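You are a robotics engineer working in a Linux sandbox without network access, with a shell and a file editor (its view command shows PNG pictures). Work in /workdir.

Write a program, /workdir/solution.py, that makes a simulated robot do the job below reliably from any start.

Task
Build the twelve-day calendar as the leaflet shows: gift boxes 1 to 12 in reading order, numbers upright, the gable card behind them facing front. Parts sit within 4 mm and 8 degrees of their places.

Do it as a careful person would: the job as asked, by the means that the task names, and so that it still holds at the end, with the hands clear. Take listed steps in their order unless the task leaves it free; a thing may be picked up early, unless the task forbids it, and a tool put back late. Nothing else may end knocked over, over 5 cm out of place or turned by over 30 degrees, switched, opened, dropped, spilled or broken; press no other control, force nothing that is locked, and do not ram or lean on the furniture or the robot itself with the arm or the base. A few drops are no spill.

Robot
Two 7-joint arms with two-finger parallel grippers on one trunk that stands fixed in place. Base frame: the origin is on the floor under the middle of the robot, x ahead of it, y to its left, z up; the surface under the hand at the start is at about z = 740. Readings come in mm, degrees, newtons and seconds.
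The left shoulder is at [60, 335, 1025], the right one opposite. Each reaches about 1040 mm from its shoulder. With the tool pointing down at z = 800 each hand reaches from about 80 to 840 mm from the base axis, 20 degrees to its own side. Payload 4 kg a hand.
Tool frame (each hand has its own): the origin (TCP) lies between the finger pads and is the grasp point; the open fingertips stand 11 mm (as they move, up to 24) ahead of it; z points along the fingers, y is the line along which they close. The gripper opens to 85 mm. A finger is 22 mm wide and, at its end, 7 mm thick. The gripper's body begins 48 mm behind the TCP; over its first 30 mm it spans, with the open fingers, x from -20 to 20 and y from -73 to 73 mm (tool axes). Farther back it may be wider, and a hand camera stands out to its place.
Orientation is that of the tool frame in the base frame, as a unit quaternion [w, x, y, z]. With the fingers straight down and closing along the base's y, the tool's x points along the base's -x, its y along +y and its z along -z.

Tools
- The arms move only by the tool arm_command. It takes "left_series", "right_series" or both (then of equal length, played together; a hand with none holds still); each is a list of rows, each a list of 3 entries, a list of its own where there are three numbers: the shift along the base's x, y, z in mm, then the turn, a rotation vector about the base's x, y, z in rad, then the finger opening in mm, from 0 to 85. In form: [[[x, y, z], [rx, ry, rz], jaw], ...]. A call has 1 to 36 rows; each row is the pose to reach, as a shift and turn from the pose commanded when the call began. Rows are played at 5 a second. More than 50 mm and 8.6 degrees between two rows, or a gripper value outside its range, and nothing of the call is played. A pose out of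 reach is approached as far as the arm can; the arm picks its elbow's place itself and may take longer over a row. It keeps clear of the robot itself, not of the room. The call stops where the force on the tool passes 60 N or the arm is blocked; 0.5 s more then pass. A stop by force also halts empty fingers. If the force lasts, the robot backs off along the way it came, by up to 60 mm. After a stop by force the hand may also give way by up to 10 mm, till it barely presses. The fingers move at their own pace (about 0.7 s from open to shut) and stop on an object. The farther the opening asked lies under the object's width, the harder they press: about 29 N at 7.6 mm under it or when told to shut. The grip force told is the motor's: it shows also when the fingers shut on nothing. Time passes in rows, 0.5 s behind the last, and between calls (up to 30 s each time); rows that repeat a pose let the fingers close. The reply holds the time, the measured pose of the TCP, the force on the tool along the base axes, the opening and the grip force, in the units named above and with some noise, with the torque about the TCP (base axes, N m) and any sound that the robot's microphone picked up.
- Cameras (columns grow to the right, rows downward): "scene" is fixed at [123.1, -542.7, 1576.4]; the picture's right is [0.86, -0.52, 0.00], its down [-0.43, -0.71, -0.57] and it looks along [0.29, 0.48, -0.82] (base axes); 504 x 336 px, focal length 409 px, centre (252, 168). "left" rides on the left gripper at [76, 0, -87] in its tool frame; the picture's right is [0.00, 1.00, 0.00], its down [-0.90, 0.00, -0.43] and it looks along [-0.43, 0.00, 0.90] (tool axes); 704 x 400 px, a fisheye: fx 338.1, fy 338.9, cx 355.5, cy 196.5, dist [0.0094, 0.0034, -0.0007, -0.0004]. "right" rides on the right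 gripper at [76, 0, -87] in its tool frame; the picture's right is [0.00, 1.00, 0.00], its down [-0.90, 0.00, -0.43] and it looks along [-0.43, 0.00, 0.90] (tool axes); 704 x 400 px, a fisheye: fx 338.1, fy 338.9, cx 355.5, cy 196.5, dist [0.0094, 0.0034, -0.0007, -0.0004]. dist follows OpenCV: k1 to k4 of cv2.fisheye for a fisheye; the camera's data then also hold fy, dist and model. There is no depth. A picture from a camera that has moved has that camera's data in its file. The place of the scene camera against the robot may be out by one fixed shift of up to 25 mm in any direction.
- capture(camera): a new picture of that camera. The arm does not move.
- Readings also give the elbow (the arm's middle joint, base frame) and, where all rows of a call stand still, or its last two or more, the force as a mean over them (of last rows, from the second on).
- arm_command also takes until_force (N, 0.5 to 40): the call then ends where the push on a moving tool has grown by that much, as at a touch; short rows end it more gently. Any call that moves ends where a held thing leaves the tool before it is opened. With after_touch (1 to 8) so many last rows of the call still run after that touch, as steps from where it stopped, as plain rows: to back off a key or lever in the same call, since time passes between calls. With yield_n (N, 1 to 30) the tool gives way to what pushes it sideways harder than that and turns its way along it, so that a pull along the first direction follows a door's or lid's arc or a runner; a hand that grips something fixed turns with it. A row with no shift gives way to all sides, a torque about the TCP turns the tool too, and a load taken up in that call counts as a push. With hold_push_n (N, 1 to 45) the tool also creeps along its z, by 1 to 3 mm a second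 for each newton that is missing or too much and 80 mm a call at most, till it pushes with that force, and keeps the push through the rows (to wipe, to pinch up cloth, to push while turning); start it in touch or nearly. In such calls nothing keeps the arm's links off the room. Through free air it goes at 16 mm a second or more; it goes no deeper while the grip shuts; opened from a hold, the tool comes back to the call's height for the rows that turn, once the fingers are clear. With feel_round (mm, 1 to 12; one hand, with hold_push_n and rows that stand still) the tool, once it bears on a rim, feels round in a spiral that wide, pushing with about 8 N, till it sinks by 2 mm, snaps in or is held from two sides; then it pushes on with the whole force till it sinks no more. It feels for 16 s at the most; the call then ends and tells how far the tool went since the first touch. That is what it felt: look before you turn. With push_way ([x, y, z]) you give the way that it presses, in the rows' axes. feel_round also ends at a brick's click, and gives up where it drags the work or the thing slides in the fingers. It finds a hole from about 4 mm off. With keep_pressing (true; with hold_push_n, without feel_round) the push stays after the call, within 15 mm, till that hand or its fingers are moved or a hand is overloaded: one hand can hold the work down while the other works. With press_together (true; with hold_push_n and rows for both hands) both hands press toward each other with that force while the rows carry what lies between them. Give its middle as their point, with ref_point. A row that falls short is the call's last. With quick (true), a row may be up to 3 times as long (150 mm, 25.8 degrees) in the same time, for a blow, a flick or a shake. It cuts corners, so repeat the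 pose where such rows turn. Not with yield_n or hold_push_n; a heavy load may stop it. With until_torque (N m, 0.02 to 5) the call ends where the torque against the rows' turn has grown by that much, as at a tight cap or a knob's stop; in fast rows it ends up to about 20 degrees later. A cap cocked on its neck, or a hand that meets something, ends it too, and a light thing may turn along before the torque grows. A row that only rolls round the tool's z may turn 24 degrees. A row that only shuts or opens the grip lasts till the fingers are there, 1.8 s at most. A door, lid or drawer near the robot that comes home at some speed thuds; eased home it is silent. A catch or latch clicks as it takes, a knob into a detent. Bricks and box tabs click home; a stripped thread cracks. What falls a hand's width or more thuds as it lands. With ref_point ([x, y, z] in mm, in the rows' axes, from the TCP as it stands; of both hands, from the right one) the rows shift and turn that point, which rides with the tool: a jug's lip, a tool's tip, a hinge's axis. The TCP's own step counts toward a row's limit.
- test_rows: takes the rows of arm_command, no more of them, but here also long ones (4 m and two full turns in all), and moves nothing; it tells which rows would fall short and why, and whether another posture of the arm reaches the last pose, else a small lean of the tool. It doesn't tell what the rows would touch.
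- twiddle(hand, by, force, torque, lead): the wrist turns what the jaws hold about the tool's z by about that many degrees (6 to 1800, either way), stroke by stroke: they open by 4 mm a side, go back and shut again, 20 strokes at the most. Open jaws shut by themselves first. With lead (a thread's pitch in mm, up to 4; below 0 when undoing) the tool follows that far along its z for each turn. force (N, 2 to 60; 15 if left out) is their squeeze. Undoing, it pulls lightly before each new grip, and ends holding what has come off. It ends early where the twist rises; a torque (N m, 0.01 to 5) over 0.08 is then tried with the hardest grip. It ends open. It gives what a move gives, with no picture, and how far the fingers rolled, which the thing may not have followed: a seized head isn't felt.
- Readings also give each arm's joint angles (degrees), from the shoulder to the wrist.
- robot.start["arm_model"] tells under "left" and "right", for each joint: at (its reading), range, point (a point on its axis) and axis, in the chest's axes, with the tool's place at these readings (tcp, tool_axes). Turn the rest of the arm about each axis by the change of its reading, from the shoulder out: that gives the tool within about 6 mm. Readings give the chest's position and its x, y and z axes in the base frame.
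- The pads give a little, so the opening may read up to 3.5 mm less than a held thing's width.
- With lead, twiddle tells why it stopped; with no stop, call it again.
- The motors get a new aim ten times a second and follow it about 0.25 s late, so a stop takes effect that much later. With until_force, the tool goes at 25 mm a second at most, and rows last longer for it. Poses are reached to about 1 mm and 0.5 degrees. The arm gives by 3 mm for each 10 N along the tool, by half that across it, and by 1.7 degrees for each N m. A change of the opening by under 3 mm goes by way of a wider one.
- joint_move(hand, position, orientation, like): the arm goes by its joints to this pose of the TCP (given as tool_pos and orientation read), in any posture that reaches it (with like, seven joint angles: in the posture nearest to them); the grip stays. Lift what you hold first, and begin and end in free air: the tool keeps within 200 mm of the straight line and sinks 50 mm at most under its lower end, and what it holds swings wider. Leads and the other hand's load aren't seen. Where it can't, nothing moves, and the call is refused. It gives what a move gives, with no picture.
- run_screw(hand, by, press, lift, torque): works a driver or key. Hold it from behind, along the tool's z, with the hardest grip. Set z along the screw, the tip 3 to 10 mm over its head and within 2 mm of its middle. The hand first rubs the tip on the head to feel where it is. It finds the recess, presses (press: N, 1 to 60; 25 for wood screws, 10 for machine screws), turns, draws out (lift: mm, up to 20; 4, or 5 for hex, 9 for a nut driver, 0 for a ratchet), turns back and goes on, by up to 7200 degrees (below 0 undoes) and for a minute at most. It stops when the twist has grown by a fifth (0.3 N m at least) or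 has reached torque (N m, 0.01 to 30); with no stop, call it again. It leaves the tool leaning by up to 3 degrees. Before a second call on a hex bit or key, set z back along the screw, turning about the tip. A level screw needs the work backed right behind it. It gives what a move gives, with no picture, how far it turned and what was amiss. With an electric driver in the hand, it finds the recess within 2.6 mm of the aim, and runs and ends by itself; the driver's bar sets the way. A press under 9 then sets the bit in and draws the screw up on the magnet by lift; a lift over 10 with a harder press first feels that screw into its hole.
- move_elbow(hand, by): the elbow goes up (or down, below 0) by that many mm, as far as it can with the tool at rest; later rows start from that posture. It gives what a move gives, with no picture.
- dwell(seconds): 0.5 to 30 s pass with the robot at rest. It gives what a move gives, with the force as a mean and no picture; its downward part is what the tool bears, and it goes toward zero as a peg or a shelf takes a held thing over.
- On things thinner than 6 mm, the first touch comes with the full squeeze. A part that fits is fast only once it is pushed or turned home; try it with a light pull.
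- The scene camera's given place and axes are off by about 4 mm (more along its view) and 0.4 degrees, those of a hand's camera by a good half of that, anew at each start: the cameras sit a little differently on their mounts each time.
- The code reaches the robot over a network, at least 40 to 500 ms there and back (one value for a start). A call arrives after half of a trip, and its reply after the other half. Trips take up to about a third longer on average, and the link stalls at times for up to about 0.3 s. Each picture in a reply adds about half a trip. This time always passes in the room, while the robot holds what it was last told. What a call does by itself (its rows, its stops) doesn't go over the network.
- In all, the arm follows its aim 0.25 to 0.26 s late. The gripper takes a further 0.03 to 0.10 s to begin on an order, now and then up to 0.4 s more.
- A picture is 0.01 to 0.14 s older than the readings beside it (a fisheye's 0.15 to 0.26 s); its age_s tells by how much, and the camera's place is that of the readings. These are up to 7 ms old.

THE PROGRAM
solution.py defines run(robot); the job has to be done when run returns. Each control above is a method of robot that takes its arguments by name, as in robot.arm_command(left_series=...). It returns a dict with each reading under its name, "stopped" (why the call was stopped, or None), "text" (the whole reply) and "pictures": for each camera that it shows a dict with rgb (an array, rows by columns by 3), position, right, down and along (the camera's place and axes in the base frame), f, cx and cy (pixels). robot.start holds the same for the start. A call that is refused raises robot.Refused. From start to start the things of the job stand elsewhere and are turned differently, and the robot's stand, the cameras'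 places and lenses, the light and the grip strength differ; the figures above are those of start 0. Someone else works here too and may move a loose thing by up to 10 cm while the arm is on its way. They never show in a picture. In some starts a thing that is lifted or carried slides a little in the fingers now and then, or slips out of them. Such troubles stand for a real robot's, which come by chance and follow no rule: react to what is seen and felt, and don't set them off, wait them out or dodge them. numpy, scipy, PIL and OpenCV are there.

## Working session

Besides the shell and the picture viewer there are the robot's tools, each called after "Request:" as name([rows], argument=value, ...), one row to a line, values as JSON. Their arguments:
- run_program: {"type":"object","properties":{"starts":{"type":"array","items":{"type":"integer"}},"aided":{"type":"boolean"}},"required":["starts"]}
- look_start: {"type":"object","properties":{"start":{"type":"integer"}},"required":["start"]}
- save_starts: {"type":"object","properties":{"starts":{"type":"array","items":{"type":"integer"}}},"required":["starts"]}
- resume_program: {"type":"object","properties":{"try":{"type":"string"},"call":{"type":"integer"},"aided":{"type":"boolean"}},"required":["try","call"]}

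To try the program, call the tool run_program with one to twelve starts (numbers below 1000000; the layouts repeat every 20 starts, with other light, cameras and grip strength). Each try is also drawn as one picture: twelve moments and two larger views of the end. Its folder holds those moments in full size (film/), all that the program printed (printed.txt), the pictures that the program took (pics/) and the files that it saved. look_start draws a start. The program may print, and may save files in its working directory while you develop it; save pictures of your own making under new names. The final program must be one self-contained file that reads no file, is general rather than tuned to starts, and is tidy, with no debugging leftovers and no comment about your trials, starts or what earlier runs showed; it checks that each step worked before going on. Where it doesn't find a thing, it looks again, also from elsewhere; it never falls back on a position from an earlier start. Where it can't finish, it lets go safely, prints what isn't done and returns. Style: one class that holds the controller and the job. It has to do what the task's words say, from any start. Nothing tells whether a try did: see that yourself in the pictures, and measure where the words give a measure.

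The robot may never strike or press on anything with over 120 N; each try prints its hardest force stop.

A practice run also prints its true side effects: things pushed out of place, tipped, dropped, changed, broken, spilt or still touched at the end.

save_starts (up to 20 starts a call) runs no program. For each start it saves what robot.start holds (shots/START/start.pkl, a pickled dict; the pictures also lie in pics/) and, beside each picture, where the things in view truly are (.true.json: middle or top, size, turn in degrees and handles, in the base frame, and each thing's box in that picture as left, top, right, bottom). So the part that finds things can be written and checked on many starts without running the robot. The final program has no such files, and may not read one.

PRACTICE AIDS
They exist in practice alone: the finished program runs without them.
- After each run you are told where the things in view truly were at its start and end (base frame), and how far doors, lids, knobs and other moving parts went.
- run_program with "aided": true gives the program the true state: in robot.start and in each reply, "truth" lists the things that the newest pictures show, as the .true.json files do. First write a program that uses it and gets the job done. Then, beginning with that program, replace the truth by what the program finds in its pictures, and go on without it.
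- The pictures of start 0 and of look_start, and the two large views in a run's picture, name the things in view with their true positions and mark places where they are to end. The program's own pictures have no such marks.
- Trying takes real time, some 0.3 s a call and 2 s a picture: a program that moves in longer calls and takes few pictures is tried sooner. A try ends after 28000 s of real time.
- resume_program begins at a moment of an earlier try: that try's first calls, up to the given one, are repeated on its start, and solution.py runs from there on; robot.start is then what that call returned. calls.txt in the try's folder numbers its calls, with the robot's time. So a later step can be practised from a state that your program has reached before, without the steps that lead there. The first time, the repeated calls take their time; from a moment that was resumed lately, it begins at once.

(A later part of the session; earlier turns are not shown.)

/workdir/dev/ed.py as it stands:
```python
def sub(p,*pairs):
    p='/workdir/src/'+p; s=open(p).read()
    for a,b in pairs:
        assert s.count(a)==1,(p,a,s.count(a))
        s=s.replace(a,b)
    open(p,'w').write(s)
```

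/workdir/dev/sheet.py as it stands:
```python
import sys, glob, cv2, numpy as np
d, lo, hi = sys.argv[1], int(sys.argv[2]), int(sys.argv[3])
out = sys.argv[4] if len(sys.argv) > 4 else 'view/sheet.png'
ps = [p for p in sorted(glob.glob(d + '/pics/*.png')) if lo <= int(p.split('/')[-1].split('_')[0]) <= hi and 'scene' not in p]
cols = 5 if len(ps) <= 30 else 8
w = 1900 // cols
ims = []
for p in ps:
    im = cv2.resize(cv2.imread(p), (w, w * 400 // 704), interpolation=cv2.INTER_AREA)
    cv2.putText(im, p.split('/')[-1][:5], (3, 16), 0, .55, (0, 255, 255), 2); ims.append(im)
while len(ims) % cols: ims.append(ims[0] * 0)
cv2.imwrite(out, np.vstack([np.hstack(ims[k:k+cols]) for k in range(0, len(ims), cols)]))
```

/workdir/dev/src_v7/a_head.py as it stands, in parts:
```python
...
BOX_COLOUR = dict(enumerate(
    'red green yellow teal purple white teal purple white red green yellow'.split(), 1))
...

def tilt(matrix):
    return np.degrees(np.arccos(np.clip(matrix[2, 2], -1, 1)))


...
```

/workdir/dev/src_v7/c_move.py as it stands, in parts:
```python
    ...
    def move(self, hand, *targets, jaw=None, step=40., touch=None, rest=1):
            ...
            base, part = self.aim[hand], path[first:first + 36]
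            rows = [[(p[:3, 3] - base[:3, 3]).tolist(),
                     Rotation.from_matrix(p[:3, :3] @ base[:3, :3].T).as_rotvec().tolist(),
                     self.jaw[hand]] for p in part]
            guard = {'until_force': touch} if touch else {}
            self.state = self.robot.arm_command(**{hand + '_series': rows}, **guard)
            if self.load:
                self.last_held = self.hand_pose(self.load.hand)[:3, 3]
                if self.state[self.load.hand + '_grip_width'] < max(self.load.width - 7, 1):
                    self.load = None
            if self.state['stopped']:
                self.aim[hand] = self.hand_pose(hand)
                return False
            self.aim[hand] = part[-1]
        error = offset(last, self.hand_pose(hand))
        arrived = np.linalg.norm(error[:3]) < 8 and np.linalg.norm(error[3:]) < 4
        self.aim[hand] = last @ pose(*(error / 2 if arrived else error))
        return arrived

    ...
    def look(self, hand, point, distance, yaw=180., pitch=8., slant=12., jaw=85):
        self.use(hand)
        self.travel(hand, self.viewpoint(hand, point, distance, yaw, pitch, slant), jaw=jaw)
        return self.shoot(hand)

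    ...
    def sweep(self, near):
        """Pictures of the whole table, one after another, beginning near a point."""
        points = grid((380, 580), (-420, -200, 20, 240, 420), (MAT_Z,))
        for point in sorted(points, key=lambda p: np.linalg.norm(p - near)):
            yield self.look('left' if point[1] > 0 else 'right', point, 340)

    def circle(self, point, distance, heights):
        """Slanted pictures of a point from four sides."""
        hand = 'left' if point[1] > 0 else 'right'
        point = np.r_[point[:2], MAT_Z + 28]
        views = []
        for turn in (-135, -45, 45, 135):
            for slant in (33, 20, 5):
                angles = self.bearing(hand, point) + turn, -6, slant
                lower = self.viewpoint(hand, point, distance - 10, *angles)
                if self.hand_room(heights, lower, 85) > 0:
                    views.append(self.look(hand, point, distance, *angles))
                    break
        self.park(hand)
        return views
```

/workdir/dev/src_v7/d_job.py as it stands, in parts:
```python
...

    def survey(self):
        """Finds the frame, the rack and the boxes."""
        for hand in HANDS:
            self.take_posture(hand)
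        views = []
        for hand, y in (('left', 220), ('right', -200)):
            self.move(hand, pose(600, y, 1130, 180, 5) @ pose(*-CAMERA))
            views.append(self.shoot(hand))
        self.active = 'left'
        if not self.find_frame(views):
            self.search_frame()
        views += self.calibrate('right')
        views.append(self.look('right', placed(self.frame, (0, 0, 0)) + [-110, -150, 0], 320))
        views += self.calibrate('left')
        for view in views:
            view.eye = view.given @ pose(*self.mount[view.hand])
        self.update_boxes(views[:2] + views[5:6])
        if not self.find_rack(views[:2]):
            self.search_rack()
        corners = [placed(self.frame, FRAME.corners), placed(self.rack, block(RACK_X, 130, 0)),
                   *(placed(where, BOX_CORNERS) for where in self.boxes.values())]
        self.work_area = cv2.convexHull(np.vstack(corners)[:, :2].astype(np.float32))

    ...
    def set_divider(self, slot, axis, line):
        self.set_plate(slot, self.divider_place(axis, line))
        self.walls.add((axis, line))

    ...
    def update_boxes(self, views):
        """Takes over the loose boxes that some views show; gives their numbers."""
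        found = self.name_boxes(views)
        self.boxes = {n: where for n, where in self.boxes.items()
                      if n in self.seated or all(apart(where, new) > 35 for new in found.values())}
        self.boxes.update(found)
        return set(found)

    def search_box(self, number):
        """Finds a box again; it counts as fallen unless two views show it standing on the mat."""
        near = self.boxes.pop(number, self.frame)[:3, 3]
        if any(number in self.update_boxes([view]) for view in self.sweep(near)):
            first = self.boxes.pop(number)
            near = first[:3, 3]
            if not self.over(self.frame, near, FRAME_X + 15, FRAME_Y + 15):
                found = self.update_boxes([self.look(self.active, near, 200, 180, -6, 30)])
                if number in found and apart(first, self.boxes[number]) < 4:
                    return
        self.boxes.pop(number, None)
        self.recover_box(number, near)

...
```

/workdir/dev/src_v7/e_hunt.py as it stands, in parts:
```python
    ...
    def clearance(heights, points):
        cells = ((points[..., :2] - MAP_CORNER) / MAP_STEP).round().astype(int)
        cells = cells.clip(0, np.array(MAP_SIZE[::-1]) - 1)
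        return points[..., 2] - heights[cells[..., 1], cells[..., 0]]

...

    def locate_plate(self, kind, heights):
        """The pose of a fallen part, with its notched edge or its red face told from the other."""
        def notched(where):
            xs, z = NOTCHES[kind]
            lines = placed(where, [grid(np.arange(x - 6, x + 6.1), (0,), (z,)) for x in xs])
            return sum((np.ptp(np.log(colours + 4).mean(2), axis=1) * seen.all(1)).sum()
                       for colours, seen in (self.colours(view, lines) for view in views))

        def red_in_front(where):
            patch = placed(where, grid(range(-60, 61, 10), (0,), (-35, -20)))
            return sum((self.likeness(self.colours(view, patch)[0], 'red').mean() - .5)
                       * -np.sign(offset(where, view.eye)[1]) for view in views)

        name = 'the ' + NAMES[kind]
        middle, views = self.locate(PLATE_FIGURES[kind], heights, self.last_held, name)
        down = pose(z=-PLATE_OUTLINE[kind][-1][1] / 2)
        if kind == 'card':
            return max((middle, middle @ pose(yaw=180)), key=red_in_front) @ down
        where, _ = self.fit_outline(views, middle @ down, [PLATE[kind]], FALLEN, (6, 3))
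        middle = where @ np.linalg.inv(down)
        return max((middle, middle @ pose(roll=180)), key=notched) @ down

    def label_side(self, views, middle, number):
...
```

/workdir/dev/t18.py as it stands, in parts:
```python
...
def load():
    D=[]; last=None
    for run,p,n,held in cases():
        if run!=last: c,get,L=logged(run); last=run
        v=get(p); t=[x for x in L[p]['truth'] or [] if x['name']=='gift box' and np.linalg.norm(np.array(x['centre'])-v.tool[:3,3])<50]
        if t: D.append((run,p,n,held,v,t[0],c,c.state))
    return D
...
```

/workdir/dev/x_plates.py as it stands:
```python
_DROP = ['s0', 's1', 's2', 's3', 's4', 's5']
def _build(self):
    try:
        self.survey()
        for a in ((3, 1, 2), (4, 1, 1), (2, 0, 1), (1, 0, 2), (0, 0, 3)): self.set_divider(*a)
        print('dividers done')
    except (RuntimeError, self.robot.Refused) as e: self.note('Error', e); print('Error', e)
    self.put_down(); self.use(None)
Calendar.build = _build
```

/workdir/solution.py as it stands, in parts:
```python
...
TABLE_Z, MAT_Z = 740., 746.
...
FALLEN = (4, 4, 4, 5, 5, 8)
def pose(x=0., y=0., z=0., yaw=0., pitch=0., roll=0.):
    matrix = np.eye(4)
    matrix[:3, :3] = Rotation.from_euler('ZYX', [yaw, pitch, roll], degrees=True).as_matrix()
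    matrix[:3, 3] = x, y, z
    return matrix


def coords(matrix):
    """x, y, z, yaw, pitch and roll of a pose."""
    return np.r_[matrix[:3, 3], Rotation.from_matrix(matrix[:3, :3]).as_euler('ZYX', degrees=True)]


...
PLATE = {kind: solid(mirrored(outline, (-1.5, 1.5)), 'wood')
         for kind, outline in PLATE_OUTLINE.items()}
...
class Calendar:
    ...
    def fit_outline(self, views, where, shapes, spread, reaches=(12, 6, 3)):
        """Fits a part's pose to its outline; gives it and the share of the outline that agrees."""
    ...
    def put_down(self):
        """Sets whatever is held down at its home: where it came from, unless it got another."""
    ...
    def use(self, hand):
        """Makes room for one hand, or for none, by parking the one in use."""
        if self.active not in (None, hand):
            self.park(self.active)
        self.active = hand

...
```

View /workdir/view/sheet.png

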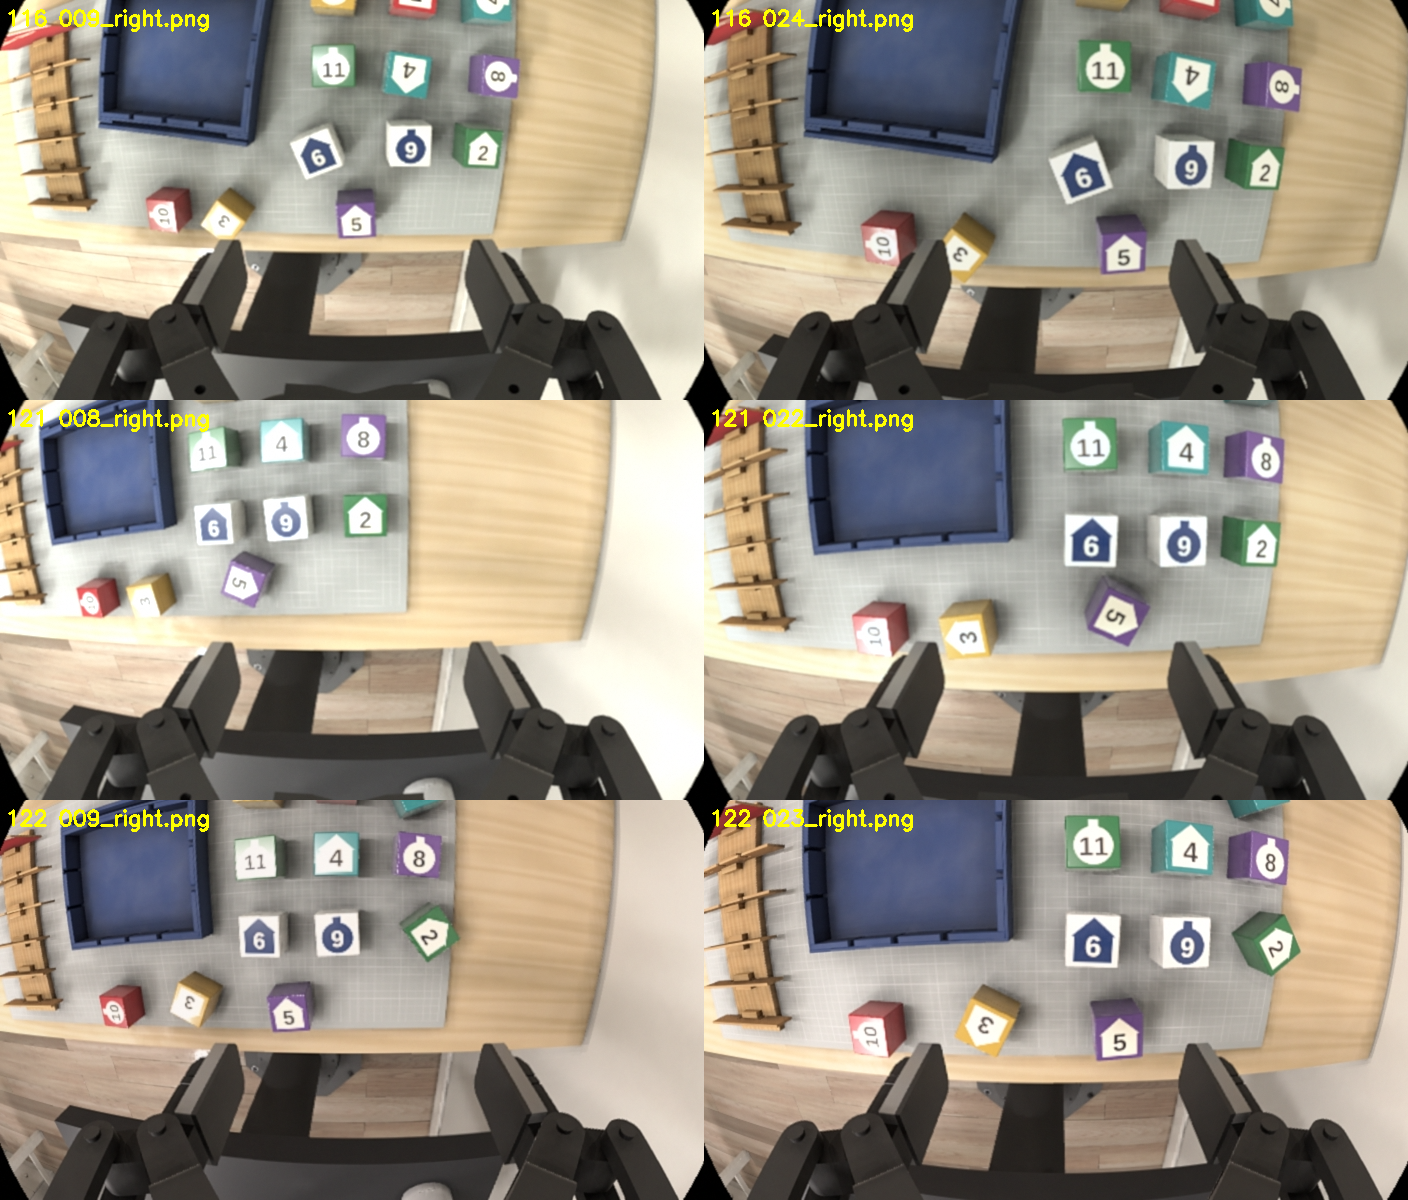

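```bash
cd /workdir/dev; python3 - <<'E'
from ed import sub
sub('a_head.py', ('''def tilt(matrix):
''', '''def nearer_hand(point):
    return 'left' if point[1] > 0 else 'right'


def tilt(matrix):
'''))
sub('c_move.py',
 ("yield self.look('left' if point[1] > 0 else 'right', point, 340)", "yield self.look(nearer_hand(point), point, 340)"),
 ("        hand = 'left' if point[1] > 0 else 'right'\n        point = np.r_", "        hand = nearer_hand(point)\n        point = np.r_"),
 ('''                if self.state[self.load.hand + '_grip_width'] < max(self.load.width - 7, 1):
                    self.load = None
''', '''                if self.state[self.load.hand + '_grip_width'] < max(self.load.width - 7, 1):
                    print('Trouble: a part has slipped out of the fingers.')
                    self.load = None
'''))
sub('d_job.py',
 ('''    def survey(self):
''', '''    def find_boxes(self, views):
        """Finds the boxes in some views, and looks round about them for those that are missing."""
        self.update_boxes(views)
        middle = np.mean([where[:3, 3] for where in (self.frame, *self.boxes.values())], 0)
        for point in middle + [(120, -20, 0), (-110, 0, 0), (-90, 170, 0), (0, -150, 0)]:
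            if len(self.boxes) < len(BOX_COLOUR):
                self.update_boxes([self.look(nearer_hand(point), point, 280)])

    def survey(self):
'''),
 ("        self.update_boxes(views[:2] + views[5:6])\n", "        self.find_boxes(views[:2] + views[5:6])\n"),
 ("                found = self.update_boxes([self.look(self.active, near, 200, 180, -6, 30)])\n",
  "                found = self.update_boxes([self.look(nearer_hand(near), near, 200, 180, -6, 30)])\n"))
E
cd ..; awk 'length>100' src/*.py; cat dev/harness.py | head -70; cat dev/rec.py | head -40
```

```text
# ---------------------------------------------------------------- DEV HARNESS
import pickle as _pickle, traceback as _tb, time as _time, sys as _sys, inspect as _inspect
np.set_printoptions(suppress=True, linewidth=220, precision=2)
_out = open('out.txt', 'w'); _log = {}; _G = SimpleNamespace(calls=0, truth=None)
def _fmt(a):
    if isinstance(a, np.ndarray):
        if a.shape == (4, 4): a = coords(a)
        return '[' + ' '.join('%.1f' % x for x in a.ravel()[:12]) + ']'
    if isinstance(a, (float, np.floating)): return '%.2f' % a
    if isinstance(a, dict): return '{' + ', '.join(f'{k}:{_fmt(v)}' for k, v in a.items()) + '}'
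    if isinstance(a, (tuple, list)): return '(' + ' '.join(_fmt(x) for x in a) + ')'
    if isinstance(a, SimpleNamespace): return '.'
    return str(a)[:150]
def _note(self, *a):
    print('#%d %.0fs' % (_G.calls, self.state['clock']), *[_fmt(x) for x in a], file=_out, flush=True)
Calendar.note = _note
class _Spy:
    def __init__(s, r): s.r = r; s.start = r.start; s.Refused = r.Refused; s.prev = None
    def __getattr__(s, n):
        f = getattr(s.r, n)
        def g(**k):
            _G.calls += 1
            rep = f(**k)
            if rep.get('truth'): _G.truth = rep['truth']
            if n not in ('capture', 'test_rows'):
                odd = [l for l in rep['text'].split('\n') if not l.startswith(('clock', 'left_', 'right_', 'chest', 'left joints', 'right joints')) and 'changed by as much' not in l]
                if odd: print('   !! #%d' % _G.calls, n, ' | '.join(odd)[:300], [rep[h + '_tool_pos'] for h in HANDS], file=_out, flush=True)
            return rep
        return g
_view_of = Calendar.view_of
def _logged_view(self, hand, picture):
    v = _view_of(self, hand, picture); name = 'p%03d' % _G.calls
    pic = dict(picture); rgb = pic.pop('rgb'); cv2.imwrite(name + '.png', rgb[:, :, ::-1])
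    _log[name] = dict(pic=pic, hand=hand, truth=_G.truth, last={k: x for k, x in self.state.items() if k not in ('pictures', 'arm_model')},
                      **copy.deepcopy({k: getattr(self, k) for k in ('mount', 'white', 'frame', 'rack', 'boxes', 'walls', 'seated', 'racked', 'work_area')}))
    _pickle.dump(_log, open('log.pkl', 'wb'))
    if _G.truth:
        if self.load: self.debug_truth(v, 'held')
        odd = [(t['name'], t['centre'], t['yaw'], t['tilt']) for t in _G.truth if t['tilt'] > 4]
        if odd and not (self.load): self.note('      L', odd)
    return v
Calendar.view_of = _logged_view
def _debug_truth(self, view, tag):
    T = _G.truth or []
    fr = [t for t in T if 'frame' in t['name']]
    tool = self.hand_pose(view.hand)
    near = sorted((t for t in T if 'frame' not in t['name']), key=lambda t: np.linalg.norm(np.array(t['centre']) - placed(tool, (0, 0, -30))))[:1]
    for t in near:
        F = pose(*fr[0]['centre'][:2], MAT_Z, fr[0]['yaw']) if fr else self.frame
        self.note('      T', tag, t['name'], 'in hand', placed(np.linalg.inv(tool), t['centre']), 'in frame', placed(np.linalg.inv(F), t['centre']), 'yaw', wrap(t['yaw'] - coords(F)[3]), 'tilt', t['tilt'], 'frame err', offset(F, self.frame)[[0, 1, 3]])
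Calendar.debug_truth = _debug_truth
def _wrap(name, before=None, after=None):
    if not hasattr(Calendar, name): return
    f = getattr(Calendar, name)
    def g(self, *a, **k):
        if before: self.note(name, *before(self, *a, **k))
        r = f(self, *a, **k)
        if after:
            x = after(self, r, _sys._getframe(1).f_code.co_name, *a, **k)
            if x is not None: self.note('  ' + name, *x)
        return r
    setattr(Calendar, name, g)
_wrap('fit_outline', after=lambda s, r, by, v, w, *a, **k: None if by in ('spot_boxes', 'calibrate') or by == 'see_held_box' and len(a[0]) == 1 else (by, offset(w, r[0]), r[1]))
_wrap('track_frame', after=lambda s, r, by, *a: None if r else ('FAILED', by))
_wrap('spiral', after=lambda s, r, by, h, g, held, *a, **k: (a, offset(g, s.hand_pose(h) @ held), 'F', np.array(s.state[h + '_contact_force']) @ g[:3, :3], '100T', 100 * np.array(s.state[h + '_torque']) @ g[:3, :3], 'STOP' if s.state['stopped'] else ''))
_wrap('lower', after=lambda s, r, by, h, g, held, *a, **k: (by, a, r))
_wrap('survey', after=lambda s, r, by: (s.frame, s.rack, s.mount, sorted(s.boxes)))
_wrap('pick_box', after=lambda s, r, by, n, h, g: (n, h, coords(g)[3:5], s.boxes.get(n), 'NONE' if r is None else r))
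import re,sys
for r in sys.argv[1:]:
    L=open(r+'/out.txt').read().split('\n'); print('==',r.split('/')[-1],L[-2])
    for l in L:
        l=re.sub(r'\| ?hardest press of base.*?stops so far: \d+','',l)
        if 'hardest press' in l: continue
        if 'fit_outline' in l or ' L (' in l or 'UNSEEN' in l or ' T held' in l: continue
        if re.search(r'heard: thud \[',l): continue
        if re.search(r'!!|search_|overlook|level_plate|stopover|FAILED|NONE|Error|recover|hand_over|hunt|take |stand_box|label_side|locate_|FORCED|Trace|inspect',l):
            print(' ',re.sub(r' +',' ',l).replace('; the commanded pose is now the measured one','').replace('arm_command ','').replace('out of reach, approached as far as the arm can','OOR').replace('.0 ',' ')[:230])
```

```bash
cd /workdir; cat src/*.py dev/harness.py dev/drop.py dev/x_plates.py > solution.py; python3 -m py_compile solution.py
```

```text
(no output)
```

Request:
run_program(starts=[23,26,28,41], aided=true)

```text
start 23: the program ran to its end; ended at 843 s after 346 calls; force stops 0; side effects: none; picture: runs/024_start23/film.png
truly, at the start (base frame, mm): calendar frame middle [561.0, -53.0, 764.0], turned 103.0 degrees; long divider middle [569.0, 189.0, 773.0], turned -93.0 degrees; long divider middle [619.0, 187.0, 773.0], turned -93.0 degrees; short divider middle [420.0, 196.0, 773.0], turned -93.0 degrees; short divider middle [470.0, 194.0, 773.0], turned -93.0 degrees; short divider middle [520.0, 191.0, 773.0], turned -93.0 degrees; gable card middle [669.0, 184.0, 812.0], turned -93.0 degrees; gift box middle [636.0, -325.0, 769.0], turned -98.0 degrees; gift box middle [472.0, -397.0, 769.0], turned -93.0 degrees; gift box middle [400.0, -119.0, 769.0], turned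 2.0 degrees; gift box middle [571.0, -313.0, 769.0], turned 1.0 degrees; gift box middle [394.0, -258.0, 769.0], turned -89.0 degrees; gift box middle [480.0, -237.0, 769.0], turned -95.0 degrees; gift box middle [632.0, -405.0, 769.0], turned -180.0 degrees; gift box middle [557.0, -382.0, 769.0], turned 132.0 degrees; gift box middle [479.0, -298.0, 769.0], turned 70.0 degrees
truly, at the end (base frame, mm): calendar frame middle [562.0, -54.0, 764.0], turned 103.0 degrees; long divider middle [544.0, -58.0, 767.0], turned -77.0 degrees; long divider middle [592.0, -47.0, 767.0], turned -77.0 degrees; short divider middle [557.0, -5.0, 767.0], turned -167.0 degrees; short divider middle [569.0, -52.0, 767.0], turned -167.0 degrees; short divider middle [579.0, -101.0, 767.0], turned -167.0 degrees; gable card middle [673.0, 184.0, 812.0], turned -93.0 degrees; gift box middle [636.0, -325.0, 769.0], turned -98.0 degrees; gift box middle [472.0, -397.0, 769.0], turned -93.0 degrees; gift box middle [400.0, -119.0, 769.0], turned 2.0 degrees; gift box middle [571.0, -313.0, 769.0], turned 1.0 degrees; gift box middle [394.0, -258.0, 769.0], turned -89.0 degrees; gift box middle [480.0, -237.0, 769.0], turned -95.0 degrees; gift box middle [632.0, -405.0, 769.0], turned -180.0 degrees; gift box middle [557.0, -382.0, 769.0], turned 132.0 degrees; gift box middle [479.0, -298.0, 769.0], turned 70.0 degrees
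dividers done

start 26: the program ran to its end; ended at 714 s after 313 calls; force stops 0; side effects: none; picture: runs/024_start26/film.png
truly, at the start (base frame, mm): calendar frame middle [577.0, 68.0, 764.0], turned -91.0 degrees; long divider middle [567.0, 324.0, 773.0], turned -91.0 degrees; long divider middle [617.0, 322.0, 773.0], turned -91.0 degrees; short divider middle [417.0, 328.0, 773.0], turned -91.0 degrees; short divider middle [467.0, 326.0, 773.0], turned -91.0 degrees; short divider middle [517.0, 325.0, 773.0], turned -91.0 degrees; gable card middle [667.0, 321.0, 812.0], turned -91.0 degrees; gift box middle [644.0, -188.0, 769.0], turned -96.0 degrees; gift box middle [482.0, -264.0, 769.0], turned -91.0 degrees; gift box middle [402.0, -20.0, 769.0], turned 76.0 degrees; gift box middle [564.0, -186.0, 769.0], turned -92.0 degrees; gift box middle [401.0, -127.0, 769.0], turned -87.0 degrees; gift box middle [486.0, -104.0, 769.0], turned -93.0 degrees; gift box middle [642.0, -268.0, 769.0], turned -178.0 degrees; gift box middle [547.0, -253.0, 769.0], turned -54.0 degrees; gift box middle [484.0, -184.0, 769.0], turned -89.0 degrees
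truly, at the end (base frame, mm): calendar frame middle [576.0, 67.0, 764.0], turned -91.0 degrees; long divider middle [594.0, 67.0, 767.0], turned -91.0 degrees; long divider middle [545.0, 68.0, 767.0], turned 89.0 degrees; short divider middle [568.0, 18.0, 767.0], turned 179.0 degrees; short divider middle [570.0, 68.0, 767.0], turned 179.0 degrees; short divider middle [570.0, 116.0, 767.0], turned 179.0 degrees; gable card middle [651.0, 322.0, 812.0], turned -92.0 degrees; gift box middle [644.0, -188.0, 769.0], turned -96.0 degrees; gift box middle [482.0, -264.0, 769.0], turned -91.0 degrees; gift box middle [402.0, -20.0, 769.0], turned 76.0 degrees; gift box middle [564.0, -186.0, 769.0], turned -92.0 degrees; gift box middle [401.0, -127.0, 769.0], turned -87.0 degrees; gift box middle [486.0, -104.0, 769.0], turned -93.0 degrees; gift box middle [642.0, -268.0, 769.0], turned -178.0 degrees; gift box middle [547.0, -253.0, 769.0], turned -54.0 degrees; gift box middle [484.0, -184.0, 769.0], turned -89.0 degrees
Trouble: a part has slipped out of the fingers.
dividers done

start 28: the program ran to its end; ended at 990 s after 436 calls; force stops 0; side effects: none; picture: runs/024_start28/film.png
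truly, at the start (base frame, mm): calendar frame middle [622.0, 21.0, 764.0], turned -89.0 degrees; long divider middle [601.0, 276.0, 773.0], turned -89.0 degrees; long divider middle [651.0, 277.0, 773.0], turned -89.0 degrees; short divider middle [451.0, 273.0, 773.0], turned -89.0 degrees; short divider middle [501.0, 274.0, 773.0], turned -89.0 degrees; short divider middle [551.0, 275.0, 773.0], turned -89.0 degrees; gable card middle [701.0, 278.0, 812.0], turned -89.0 degrees; gift box middle [693.0, -237.0, 769.0], turned 154.0 degrees; gift box middle [543.0, -315.0, 769.0], turned -89.0 degrees; gift box middle [445.0, -107.0, 769.0], turned -170.0 degrees; gift box middle [621.0, -234.0, 769.0], turned -90.0 degrees; gift box middle [455.0, -182.0, 769.0], turned -85.0 degrees; gift box middle [540.0, -155.0, 769.0], turned -91.0 degrees; gift box middle [703.0, -312.0, 769.0], turned -176.0 degrees; gift box middle [608.0, -330.0, 769.0], turned -137.0 degrees; gift box middle [541.0, -235.0, 769.0], turned -87.0 degrees
truly, at the end (base frame, mm): calendar frame middle [624.0, 20.0, 764.0], turned -89.0 degrees; long divider middle [642.0, 21.0, 767.0], turned -89.0 degrees; long divider middle [593.0, 20.0, 767.0], turned -89.0 degrees; short divider middle [535.0, 144.0, 747.0], turned -140.0 degrees; short divider middle [618.0, 21.0, 767.0], turned -179.0 degrees; short divider middle [616.0, 70.0, 767.0], turned -179.0 degrees; gable card middle [701.0, 278.0, 812.0], turned -89.0 degrees; gift box middle [693.0, -237.0, 769.0], turned 154.0 degrees; gift box middle [543.0, -315.0, 769.0], turned -89.0 degrees; gift box middle [445.0, -107.0, 769.0], turned -170.0 degrees; gift box middle [621.0, -234.0, 769.0], turned -90.0 degrees; gift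 box middle [455.0, -182.0, 769.0], turned -85.0 degrees; gift box middle [540.0, -155.0, 769.0], turned -91.0 degrees; gift box middle [703.0, -312.0, 769.0], turned -176.0 degrees; gift box middle [608.0, -330.0, 769.0], turned -137.0 degrees; gift box middle [541.0, -235.0, 769.0], turned -87.0 degrees
Error the short divider could not be set in

start 41: the program ran to its end; ended at 790 s after 352 calls; force stops 0; side effects: none; picture: runs/024_start41/film.png
truly, at the start (base frame, mm): calendar frame middle [636.0, 125.0, 764.0], turned -89.0 degrees; long divider middle [615.0, 380.0, 773.0], turned -89.0 degrees; long divider middle [665.0, 381.0, 773.0], turned -89.0 degrees; short divider middle [465.0, 377.0, 773.0], turned -89.0 degrees; short divider middle [515.0, 378.0, 773.0], turned -89.0 degrees; short divider middle [565.0, 379.0, 773.0], turned -89.0 degrees; gable card middle [715.0, 382.0, 812.0], turned -89.0 degrees; gift box middle [727.0, -117.0, 769.0], turned 178.0 degrees; gift box middle [556.0, -211.0, 769.0], turned -89.0 degrees; gift box middle [466.0, 62.0, 769.0], turned 6.0 degrees; gift box middle [634.0, -130.0, 769.0], turned -90.0 degrees; gift box middle [485.0, -77.0, 769.0], turned 155.0 degrees; gift box middle [553.0, -51.0, 769.0], turned -91.0 degrees; gift box middle [716.0, -208.0, 769.0], turned -176.0 degrees; gift box middle [636.0, -210.0, 769.0], turned -92.0 degrees; gift box middle [554.0, -131.0, 769.0], turned -87.0 degrees
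truly, at the end (base frame, mm): calendar frame middle [636.0, 125.0, 764.0], turned -89.0 degrees; long divider middle [655.0, 126.0, 767.0], turned -89.0 degrees; long divider middle [606.0, 124.0, 767.0], turned -89.0 degrees; short divider middle [631.0, 76.0, 767.0], turned -179.0 degrees; short divider middle [631.0, 125.0, 767.0], turned -179.0 degrees; short divider middle [629.0, 174.0, 767.0], turned -179.0 degrees; gable card middle [711.0, 381.0, 812.0], turned -89.0 degrees; gift box middle [727.0, -117.0, 769.0], turned 178.0 degrees; gift box middle [556.0, -211.0, 769.0], turned -89.0 degrees; gift box middle [466.0, 62.0, 769.0], turned 6.0 degrees; gift box middle [634.0, -130.0, 769.0], turned -90.0 degrees; gift box middle [485.0, -77.0, 769.0], turned 155.0 degrees; gift box middle [553.0, -51.0, 769.0], turned -91.0 degrees; gift box middle [716.0, -208.0, 769.0], turned -176.0 degrees; gift box middle [636.0, -210.0, 769.0], turned -92.0 degrees; gift box middle [554.0, -131.0, 769.0], turned -87.0 degrees
dividers done
```

```bash
cd /workdir; python3 dev/rec.py runs/024_start28 | tail -42 | cut -c1-210; grep -h "  survey" runs/024_*/out.txt | cut -c1-260; python3 dev/rec.py runs/024_start26 | grep -n "take\|hand_over\|FORCED\|!!" | cut -c1-170 | head -24
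```

```text
  #202 457s hand_over True right
  #222 504s FORCED DROP s1 row 6 of 13
  #226 511s recover_plate 1 [0 -6 6 90 0 0.0]
  #236 534s hunt 4 200 [574.9 135.5 775.9 -138.5 -18.1 -75.6] 0.82 TRUE short divider err [-0.1 -0.5 -2.1] tilt 70 yaw -138.00
  #247 561s hunt 4 45 [574.7 135.5 777.7 41.6 19.1 72.8] 0.87 TRUE short divider err [-0.3 -0.5 -0.3] tilt 70 yaw -138.00
  #247 561s locate_plate [564.4 145.5 772.9 42.1 19.5 68.6] tilt 69.85
  #251 572s grasp take left [-0.7 0.5 0.3 -0.2 0.2 0.0] 30.00 30.20 [0.1 0.4 0.8] True
  #252 573s take recover_plate left [528 102.4 815.8 -137.9 -19.5 21.4] 30.00 44.00 True 30.20
  #258 586s grasp hand_over right [-0.3 0.7 0.4 0.1 -0 -0.1] 3 3.20 [-0.3 1 0.2] True
  #262 594s hand_over True right
  #282 640s FORCED DROP s0 row 4 of 13
  #286 646s recover_plate 0 [49 -6 6 90 0 0.0]
  #296 670s hunt 4 200 [531.3 148.4 746.1 -123.7 -0.1 86.1] 0.86 TRUE short divider err [0.3 -0.6 -0.9] tilt 90 yaw -124.00
  #307 696s hunt 4 45 [530.7 148.9 747.6 -123.7 -0.6 93.9] 0.88 TRUE short divider err [-0.3 -0.1 0.6] tilt 90 yaw -124.00
  #307 696s locate_plate [518.2 157.6 746.8 -124.1 -0.1 -84.4] tilt 84.43
  #311 707s grasp take left [0 0.7 5.9 0.1 -0.1 -0.2] 30.00 18.30 [-1.4 1.5 3.5] False
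  #313 710s take recover_plate left [491.7 94.7 765.7 -124.1 -0.1 5.6] 30.00 44.00 False 44.30
  #316 714s recover_plate 0 [49 -6 6 90 0 0.0]
  #326 738s hunt 4 200 [529.4 150.1 746.4 -116.1 -0.4 91.9] 0.85 TRUE short divider err [0.4 0.1 -0.6] tilt 90 yaw -116.00
  #337 764s hunt 4 45 [529.3 150 747.5 63.9 0 83.1] 0.88 TRUE short divider err [0.3 -0 0.5] tilt 90 yaw -116.00
  #337 764s locate_plate [515.7 156.9 746.9 63.9 -0.1 84.0] tilt 83.99
  #341 776s grasp take left [-0 0.1 5.8 -0.1 0 -0.1] 30.00 17.10 [-0.9 -0.2 3.3] False
  #343 778s take recover_plate left [551 199.3 765.9 -116.1 0.1 6.0] 30.00 44.00 False 43.80
  #346 783s recover_plate 0 [49 -6 6 90 0 0.0]
  #356 806s hunt 4 200 [531.2 147.7 746.6 -121.8 -0.7 -88.7] 0.86 TRUE short divider err [-0.8 -0.3 -0.4] tilt 90 yaw -121.00
  #367 833s hunt 4 45 [531.5 148.3 748 58.7 0.1 85.4] 0.89 TRUE short divider err [-0.5 0.3 1.0] tilt 90 yaw -121.00
  #367 833s locate_plate [518.6 156.3 746.7 58.7 0 83.7] tilt 83.73
  #371 844s grasp take left [0.9 -0.2 6 -0.1 0 0.3] 30.00 14.70 [-0.1 0.8 3.1] False
  #373 847s take recover_plate left [564.5 206.8 765.7 -121.3 -0 6.3] 30.00 39.00 False 38.60
  #376 851s recover_plate 0 [49 -6 6 90 0 0.0]
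  #386 874s hunt 4 200 [532.9 146.4 746.3 52.5 0.4 -90.3] 0.89 TRUE short divider err [-0.1 -0.6 -0.7] tilt 90 yaw -127.00
  #397 901s hunt 4 45 [532.7 146.4 747.7 53 -0.4 -95.7] 0.91 TRUE short divider err [-0.3 -0.6 0.7] tilt 90 yaw -127.00
  #397 901s locate_plate [520.9 156.3 747.1 52.6 0 84.0] tilt 83.95
  #401 912s grasp take left [-0.7 1 5.6 -0.3 0.1 0.2] 30.00 17.30 [0.3 1.1 3.1] False
  #403 915s take recover_plate left [563.9 190.9 766.1 -127.4 -0 6.0] 30.00 44.00 False 43.80
  #406 919s recover_plate 0 [49 -6 6 90 0 0.0]
  #416 943s hunt 4 200 [534.6 146.1 746.5 45.1 0.7 -92.9] 0.88 TRUE short divider err [0.6 1.1 -0.5] tilt 90 yaw -135.00
  #427 969s hunt 4 45 [534.8 145.7 747.3 -134.8 -0.2 96.6] 0.91 TRUE short divider err [0.8 0.7 0.3] tilt 90 yaw -135.00
  #427 969s locate_plate [524 156.2 746.8 -134.7 -0.2 -83.8] tilt 83.82
  #431 981s grasp take left [0.1 0.5 5.9 -0.3 0.1 0.1] 30.00 17.40 [-0.8 0 2.5] False
  #433 984s take recover_plate left [580.5 194.7 765.6 -134.7 -0.2 6.2] 30.00 44.00 False 44.50
  #433 984s Error the short divider could not be set in
#28 69s   survey [561.3 -51.9 746.0 102.3 0.0 0.0] [544.8 190.7 758.0 -92.9 0.0 0.0] {left:[0.6 -1.7 4.4 0.0 0.1 -0.1], right:[-1.6 1.2 -2.7 -0.0 0.2 -0.3]} (1 2 3 4 5 6 7 8 9 10 11 12)
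#28 64s   survey [577.5 68.1 746.0 -91.4 0.0 0.0] [543.3 323.8 758.0 -91.4 0.0 0.0] {left:[-2.2 -2.4 2.1 0.0 0.3 -0.1], right:[-0.1 0.9 0.4 -0.0 -0.0 -0.1]} (1 2 3 4 5 6 7 8 9 10 11 12)
#35 80s   survey [622.4 21.4 746.0 -88.9 0.0 0.0] [577.3 274.8 758.0 -88.9 0.0 0.0] {left:[-0.4 1.7 2.3 -0.0 0.1 -0.2], right:[-2.0 1.1 2.7 -0.0 0.0 -0.2]} (1 2 3 4 5 6 7 8 9 10 11 12)
#45 97s   survey [635.2 125.3 746.0 -89.0 0.0 0.0] [590.0 379.2 758.0 -88.9 0.0 0.0] {left:[1.8 -0.1 2.3 0.1 -0.2 -0.1], right:[0.7 -1.0 2.6 -0.4 0.1 -0.2]} (1 2 3 4 5 6 7 8 9 10 11)
2:  #36 81s FORCED DROP s3 row 4 of 8
7:  #68 157s take recover_plate right [584.3 171.2 824.9 -90.6 16.2 0.3] 3 20 True 3.10
8:  #89 202s FORCED DROP s4 row 0 of 8
9:   !! #100 heard: thud | stopped in row 7 (left hand): the held thing left the tool [[561.2, 58.4, 919.0], [319.8, -381.1, 1029.9]]
14:  #128 290s grasp take left [-1.2 -0.7 0.6 -0.1 -0.2 -0.0] 29.34 29.90 [-0.2 0.2 -0.9] True
15:  #129 291s take recover_plate left [588.9 223.7 772.3 87.2 -6.9 5.8] 29.34 43.34 True 29.90
16:  #135 305s grasp hand_over right [0 1.1 -0.5 0.1 -0.1 0.2] 3 3.10 [-1.7 -0.8 0.2] True
17:  #139 314s hand_over True right
18:  #159 362s FORCED DROP s2 row 2 of 13
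23:  #189 430s take recover_plate left [528.9 283.7 797.5 -108 -0.1 -0.2] 3 20 True 2.70
24:  #208 470s FORCED DROP s1 row 9 of 13
29:  #240 545s take recover_plate right [561.8 95.4 822.1 -171.7 0.1 -0.1] 3 20 True 2.60
30:  #261 590s FORCED DROP s0 row 0 of 13
35:  #290 657s grasp take left [-0.1 0.5 0.9 -0.1 0.2 0.0] 30.00 30.10 [0.2 0.1 0.4] True
36:  #291 658s take recover_plate left [447.2 385.8 779.2 -91.5 -0.1 -7.2] 30.00 44.00 True 30.10
37:  #297 674s grasp hand_over right [0.2 0.5 -1.2 0.2 -0.2 0.3] 3 3.00 [0.5 -0.6 0.3] True
38:  #301 683s hand_over True right
```

```bash
cd /workdir; for r in runs/01[89]_* runs/02[0-4]_*; do [ -f $r/out.txt ] && grep -h -A6 "  locate_plate" $r/out.txt | grep "locate_plate\|grasp take" | awk -v r=${r#runs/} '/locate_plate/{z=$6+0; keep=(z<755); l=$0; next} keep{print r, l, "=>", $0; keep=0}' | sed 's/  */ /g; s/locate_plate//; s/grasp take//' | cut -c1-170; done; python3 dev/sheet.py runs/024_start41 0 60
```

```text
024_start28 #307 696s  [518.2 157.6 746.8 -124.1 -0.1 -84.4] tilt 84.43 => #311 707s  left [0.0 0.7 5.9 0.1 -0.1 -0.2] 30.00 18.30 [-1.4 1.5 3.5] False
024_start28 #337 764s  [515.7 156.9 746.9 63.9 -0.1 84.0] tilt 83.99 => #341 776s  left [-0.0 0.1 5.8 -0.1 0.0 -0.1] 30.00 17.10 [-0.9 -0.2 3.3] False
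024_start28 #367 833s  [518.6 156.3 746.7 58.7 0.0 83.7] tilt 83.73 => #371 844s  left [0.9 -0.2 6.0 -0.1 0.0 0.3] 30.00 14.70 [-0.1 0.8 3.1] False
024_start28 #397 901s  [520.9 156.3 747.1 52.6 0.0 84.0] tilt 83.95 => #401 912s  left [-0.7 1.0 5.6 -0.3 0.1 0.2] 30.00 17.30 [0.3 1.1 3.1] False
024_start28 #427 969s  [524.0 156.2 746.8 -134.7 -0.2 -83.8] tilt 83.82 => #431 981s  left [0.1 0.5 5.9 -0.3 0.1 0.1] 30.00 17.40 [-0.8 0.0 2.5] False
```

View /workdir/view/sheet.png

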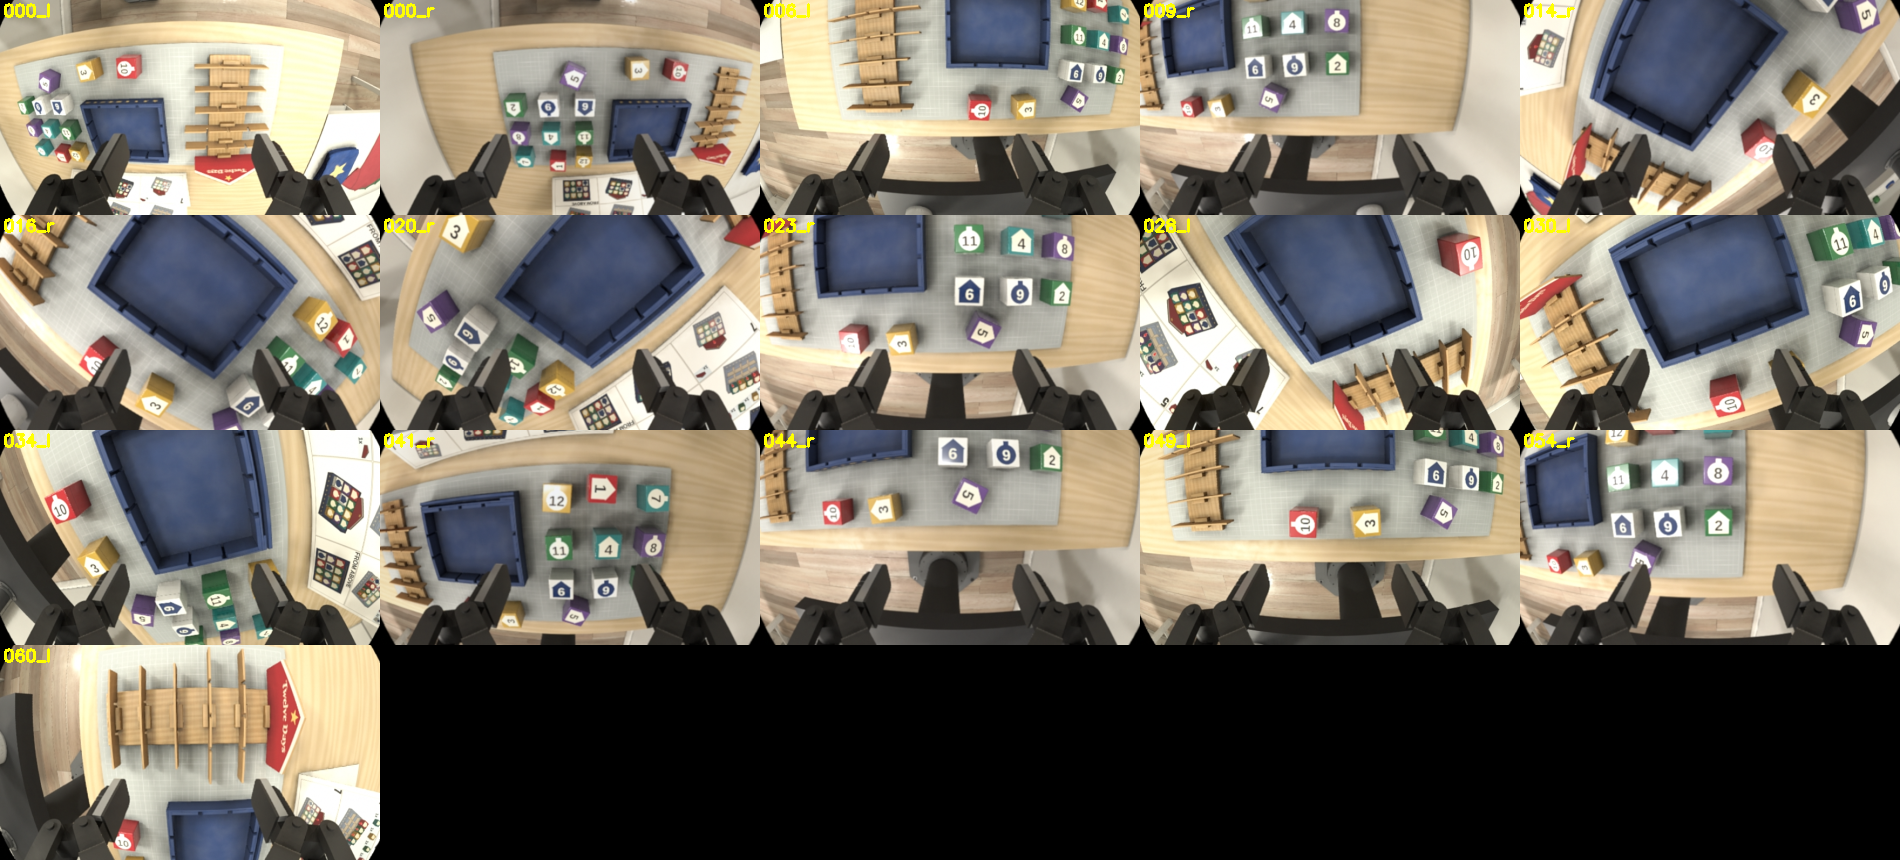

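```bash
cd /workdir/dev; cat ex.sh mkexp.py; cat e1.py | head -30; grep -n "recover_plate 0" ../runs/024_start28/out.txt | head -2; sed -n 283,290p ../runs/024_start28/calls.txt
```

```text
grep -v 's held\|s frame\|above\|T hover\| up \[' $1/out.txt | sed 's/^#[0-9]* [0-9]*s *//; s/ divider in hand/ h/; s/frame err.*//; s/\.00//' | cut -c1-150
# usage: mkexp.py run picture expfile  -> solution.py that restores the state logged at that picture and runs exp(c)
import sys,pickle,glob,numpy as np
run,n,f=sys.argv[1:4]
e=pickle.load(open(f'/workdir/runs/{run}/log.pkl','rb'))[n]
st={k:e[k] for k in e if k in('mount','white','frame','rack','boxes','walls','seated','racked','work_area')}
np.set_printoptions(precision=8,threshold=100000)
src=''.join(open(x).read() for x in sorted(glob.glob('/workdir/src/*.py')))
src+='\nfrom numpy import array,float32\nSTATE='+repr(st)+'\n'+open(f).read()
src+='''
def run(robot):
    c=Calendar(robot); c.__dict__.update(STATE); c.active=%r
    for h in HANDS:
        w=robot.start[h+'_grip_width']; c.jaw[h]=0. if w<5 else 30. if 38<w<45 and robot.start[h+'_grip_force']>5 else float(min(w,85))
    exp(c)
'''%e['hand']
open('/workdir/solution.py','w').write(src+open('/workdir/dev/harness.py').read())
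def exp(c, kind='long', place=pose(0, GRID_Y + PITCH / 2, FLOOR), held=pose(25,0,-39)):
    hand='left'
    if abs(offset(c.frame@place, c.hand_pose(hand)@held)[3])>90: place=place@pose(yaw=180)
    def feel(tag):
        c.move(hand, c.aim[hand], rest=3)
        R=(c.frame@place)[:3,:3]
        c.note('   ',tag,offset(c.frame@place,c.hand_pose(hand)@held),'F',np.array(c.state[hand+'_contact_force'])@R,'100T',100*np.array(c.state[hand+'_torque'])@R)
    for d in ((0,0,0,0),(2,0,0,0),(-2,0,0,0),(0,2,0,0),(0,-2,0,0),(1.5,1.5,0,.5),(3,0,0,0),(0,3,0,0),(-3,-2,0,0),(4,0,0,0),(0,4.5,0,0)):
        held=c.aim_plate(hand,kind,held,place)
        if [t for t in _G.truth if 'frame' in t['name'] and t['tilt']>1]: c.note('frame lifted'); return
        goal,carry=c.frame@place@pose(*d),np.linalg.inv(held)
        c.note('=== trial',np.array(d))
        c.move(hand,goal@pose(z=35)@carry); feel('above')
        zs=np.arange(34,22,-.4); a=np.radians(60*np.arange(len(zs)))
        ok=c.move(hand,*[goal@pose(2*np.cos(t),2*np.sin(t),z)@carry for t,z in zip(a,zs)],goal@pose(z=22)@carry,touch=8)
        feel('wiggled %s'%ok)
        c.debug_truth(c.shoot(hand),'in')
        if ok and d[0]<2.5 and d[1]<2.5:
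            ok=c.move(hand,goal@pose(z=-2)@carry,step=3,touch=8); feel('down')
        c.move(hand,pose(z=40)@c.aim[hand],step=5); feel('up')
127:#286 646s recover_plate 0 [49.0 -6.0 6.0 90.0 0.0 0.0]
144:#316 714s recover_plate 0 [49.0 -6.0 6.0 90.0 0.0 0.0]
283 642.5 s arm_command
284 643.7 s arm_command
285 646.1 s arm_command
286 646.4 s capture
287 651.7 s arm_command
288 652.0 s capture
289 655.5 s arm_command
290 655.8 s capture
```

```bash
cd /workdir/dev; python3 - <<'E'
from ed import sub
sub('e_hunt.py',
('''    def locate_plate(self, kind, heights):
''', '''    def settled(self, middle, heights):
        """A thin part's middle, made quite level if it lies about flat on what is under it."""
        x, y, z, yaw, _, roll = coords(middle)
        rest = max(z - self.clearance(heights, middle[:3, 3]), MAT_Z) + 1.5
        if abs(z - rest) < 2.5 and abs(abs(roll) - 90) < 12:
            return pose(x, y, rest, yaw, 0, 90 * np.sign(roll))
        return middle

    def locate_plate(self, kind, heights):
'''),
('''            return max((middle, middle @ pose(yaw=180)), key=red_in_front) @ down
        where, _ = self.fit_outline(views, middle @ down, [PLATE[kind]], FALLEN, (6, 3))
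        middle = where @ np.linalg.inv(down)
        return max((middle, middle @ pose(roll=180)), key=notched) @ down
''', '''            middle = max((middle, middle @ pose(yaw=180)), key=red_in_front)
        else:
            where, _ = self.fit_outline(views, middle @ down, [PLATE[kind]], FALLEN, (6, 3))
            middle = where @ np.linalg.inv(down)
            middle = max((middle, middle @ pose(roll=180)), key=notched)
        return self.settled(middle, heights) @ down
'''))
sub('d_job.py', ("[(120, -20, 0), (-110, 0, 0), (-90, 170, 0), (0, -150, 0)]", "[(120, -20, 0), (-90, 100, 0), (130, -140, 0), (-90, -60, 0)]"))
E
cat > e2.py <<'E'
def exp(c):
    c.last_held = np.array([535., 145., 800.]); c.racked = {5}
    try: c.set_divider(0, 0, 3); print('done')
    except RuntimeError as e: print('Error', e)
    c.put_down(); c.use(None)
E
python3 mkexp.py 024_start28 p286 e2.py; python3 -m py_compile ../solution.py
```

```text
(no output)
```

Request:
resume_program(try="runs/024_start28", call=286, aided=true)

```text
start 28: the program ran to its end; ended at 763 s after 50 calls; force stops 0; side effects: none; picture: runs/025_start28/film.png
truly, at the start (base frame, mm): calendar frame middle [622.0, 21.0, 764.0], turned -89.0 degrees; long divider middle [601.0, 276.0, 773.0], turned -89.0 degrees; long divider middle [651.0, 277.0, 773.0], turned -89.0 degrees; short divider middle [451.0, 273.0, 773.0], turned -89.0 degrees; short divider middle [501.0, 274.0, 773.0], turned -89.0 degrees; short divider middle [551.0, 275.0, 773.0], turned -89.0 degrees; gable card middle [701.0, 278.0, 812.0], turned -89.0 degrees; gift box middle [693.0, -237.0, 769.0], turned 154.0 degrees; gift box middle [543.0, -315.0, 769.0], turned -89.0 degrees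; gift box middle [445.0, -107.0, 769.0], turned -170.0 degrees; gift box middle [621.0, -234.0, 769.0], turned -90.0 degrees; gift box middle [455.0, -182.0, 769.0], turned -85.0 degrees; gift box middle [540.0, -155.0, 769.0], turned -91.0 degrees; gift box middle [703.0, -312.0, 769.0], turned -176.0 degrees; gift box middle [608.0, -330.0, 769.0], turned -137.0 degrees; gift box middle [541.0, -235.0, 769.0], turned -87.0 degrees
truly, at the end (base frame, mm): calendar frame middle [622.0, 21.0, 764.0], turned -88.0 degrees; long divider middle [641.0, 22.0, 767.0], turned -88.0 degrees; long divider middle [592.0, 20.0, 767.0], turned -88.0 degrees; short divider middle [618.0, -28.0, 767.0], turned -178.0 degrees; short divider middle [617.0, 22.0, 767.0], turned -178.0 degrees; short divider middle [615.0, 71.0, 767.0], turned -178.0 degrees; gable card middle [701.0, 278.0, 812.0], turned -89.0 degrees; gift box middle [693.0, -237.0, 769.0], turned 154.0 degrees; gift box middle [543.0, -315.0, 769.0], turned -89.0 degrees; gift box middle [445.0, -107.0, 769.0], turned -170.0 degrees; gift box middle [621.0, -234.0, 769.0], turned -90.0 degrees; gift box middle [455.0, -182.0, 769.0], turned -85.0 degrees; gift box middle [540.0, -155.0, 769.0], turned -91.0 degrees; gift box middle [703.0, -312.0, 769.0], turned -176.0 degrees; gift box middle [608.0, -330.0, 769.0], turned -137.0 degrees; gift box middle [541.0, -235.0, 769.0], turned -87.0 degrees
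done
```

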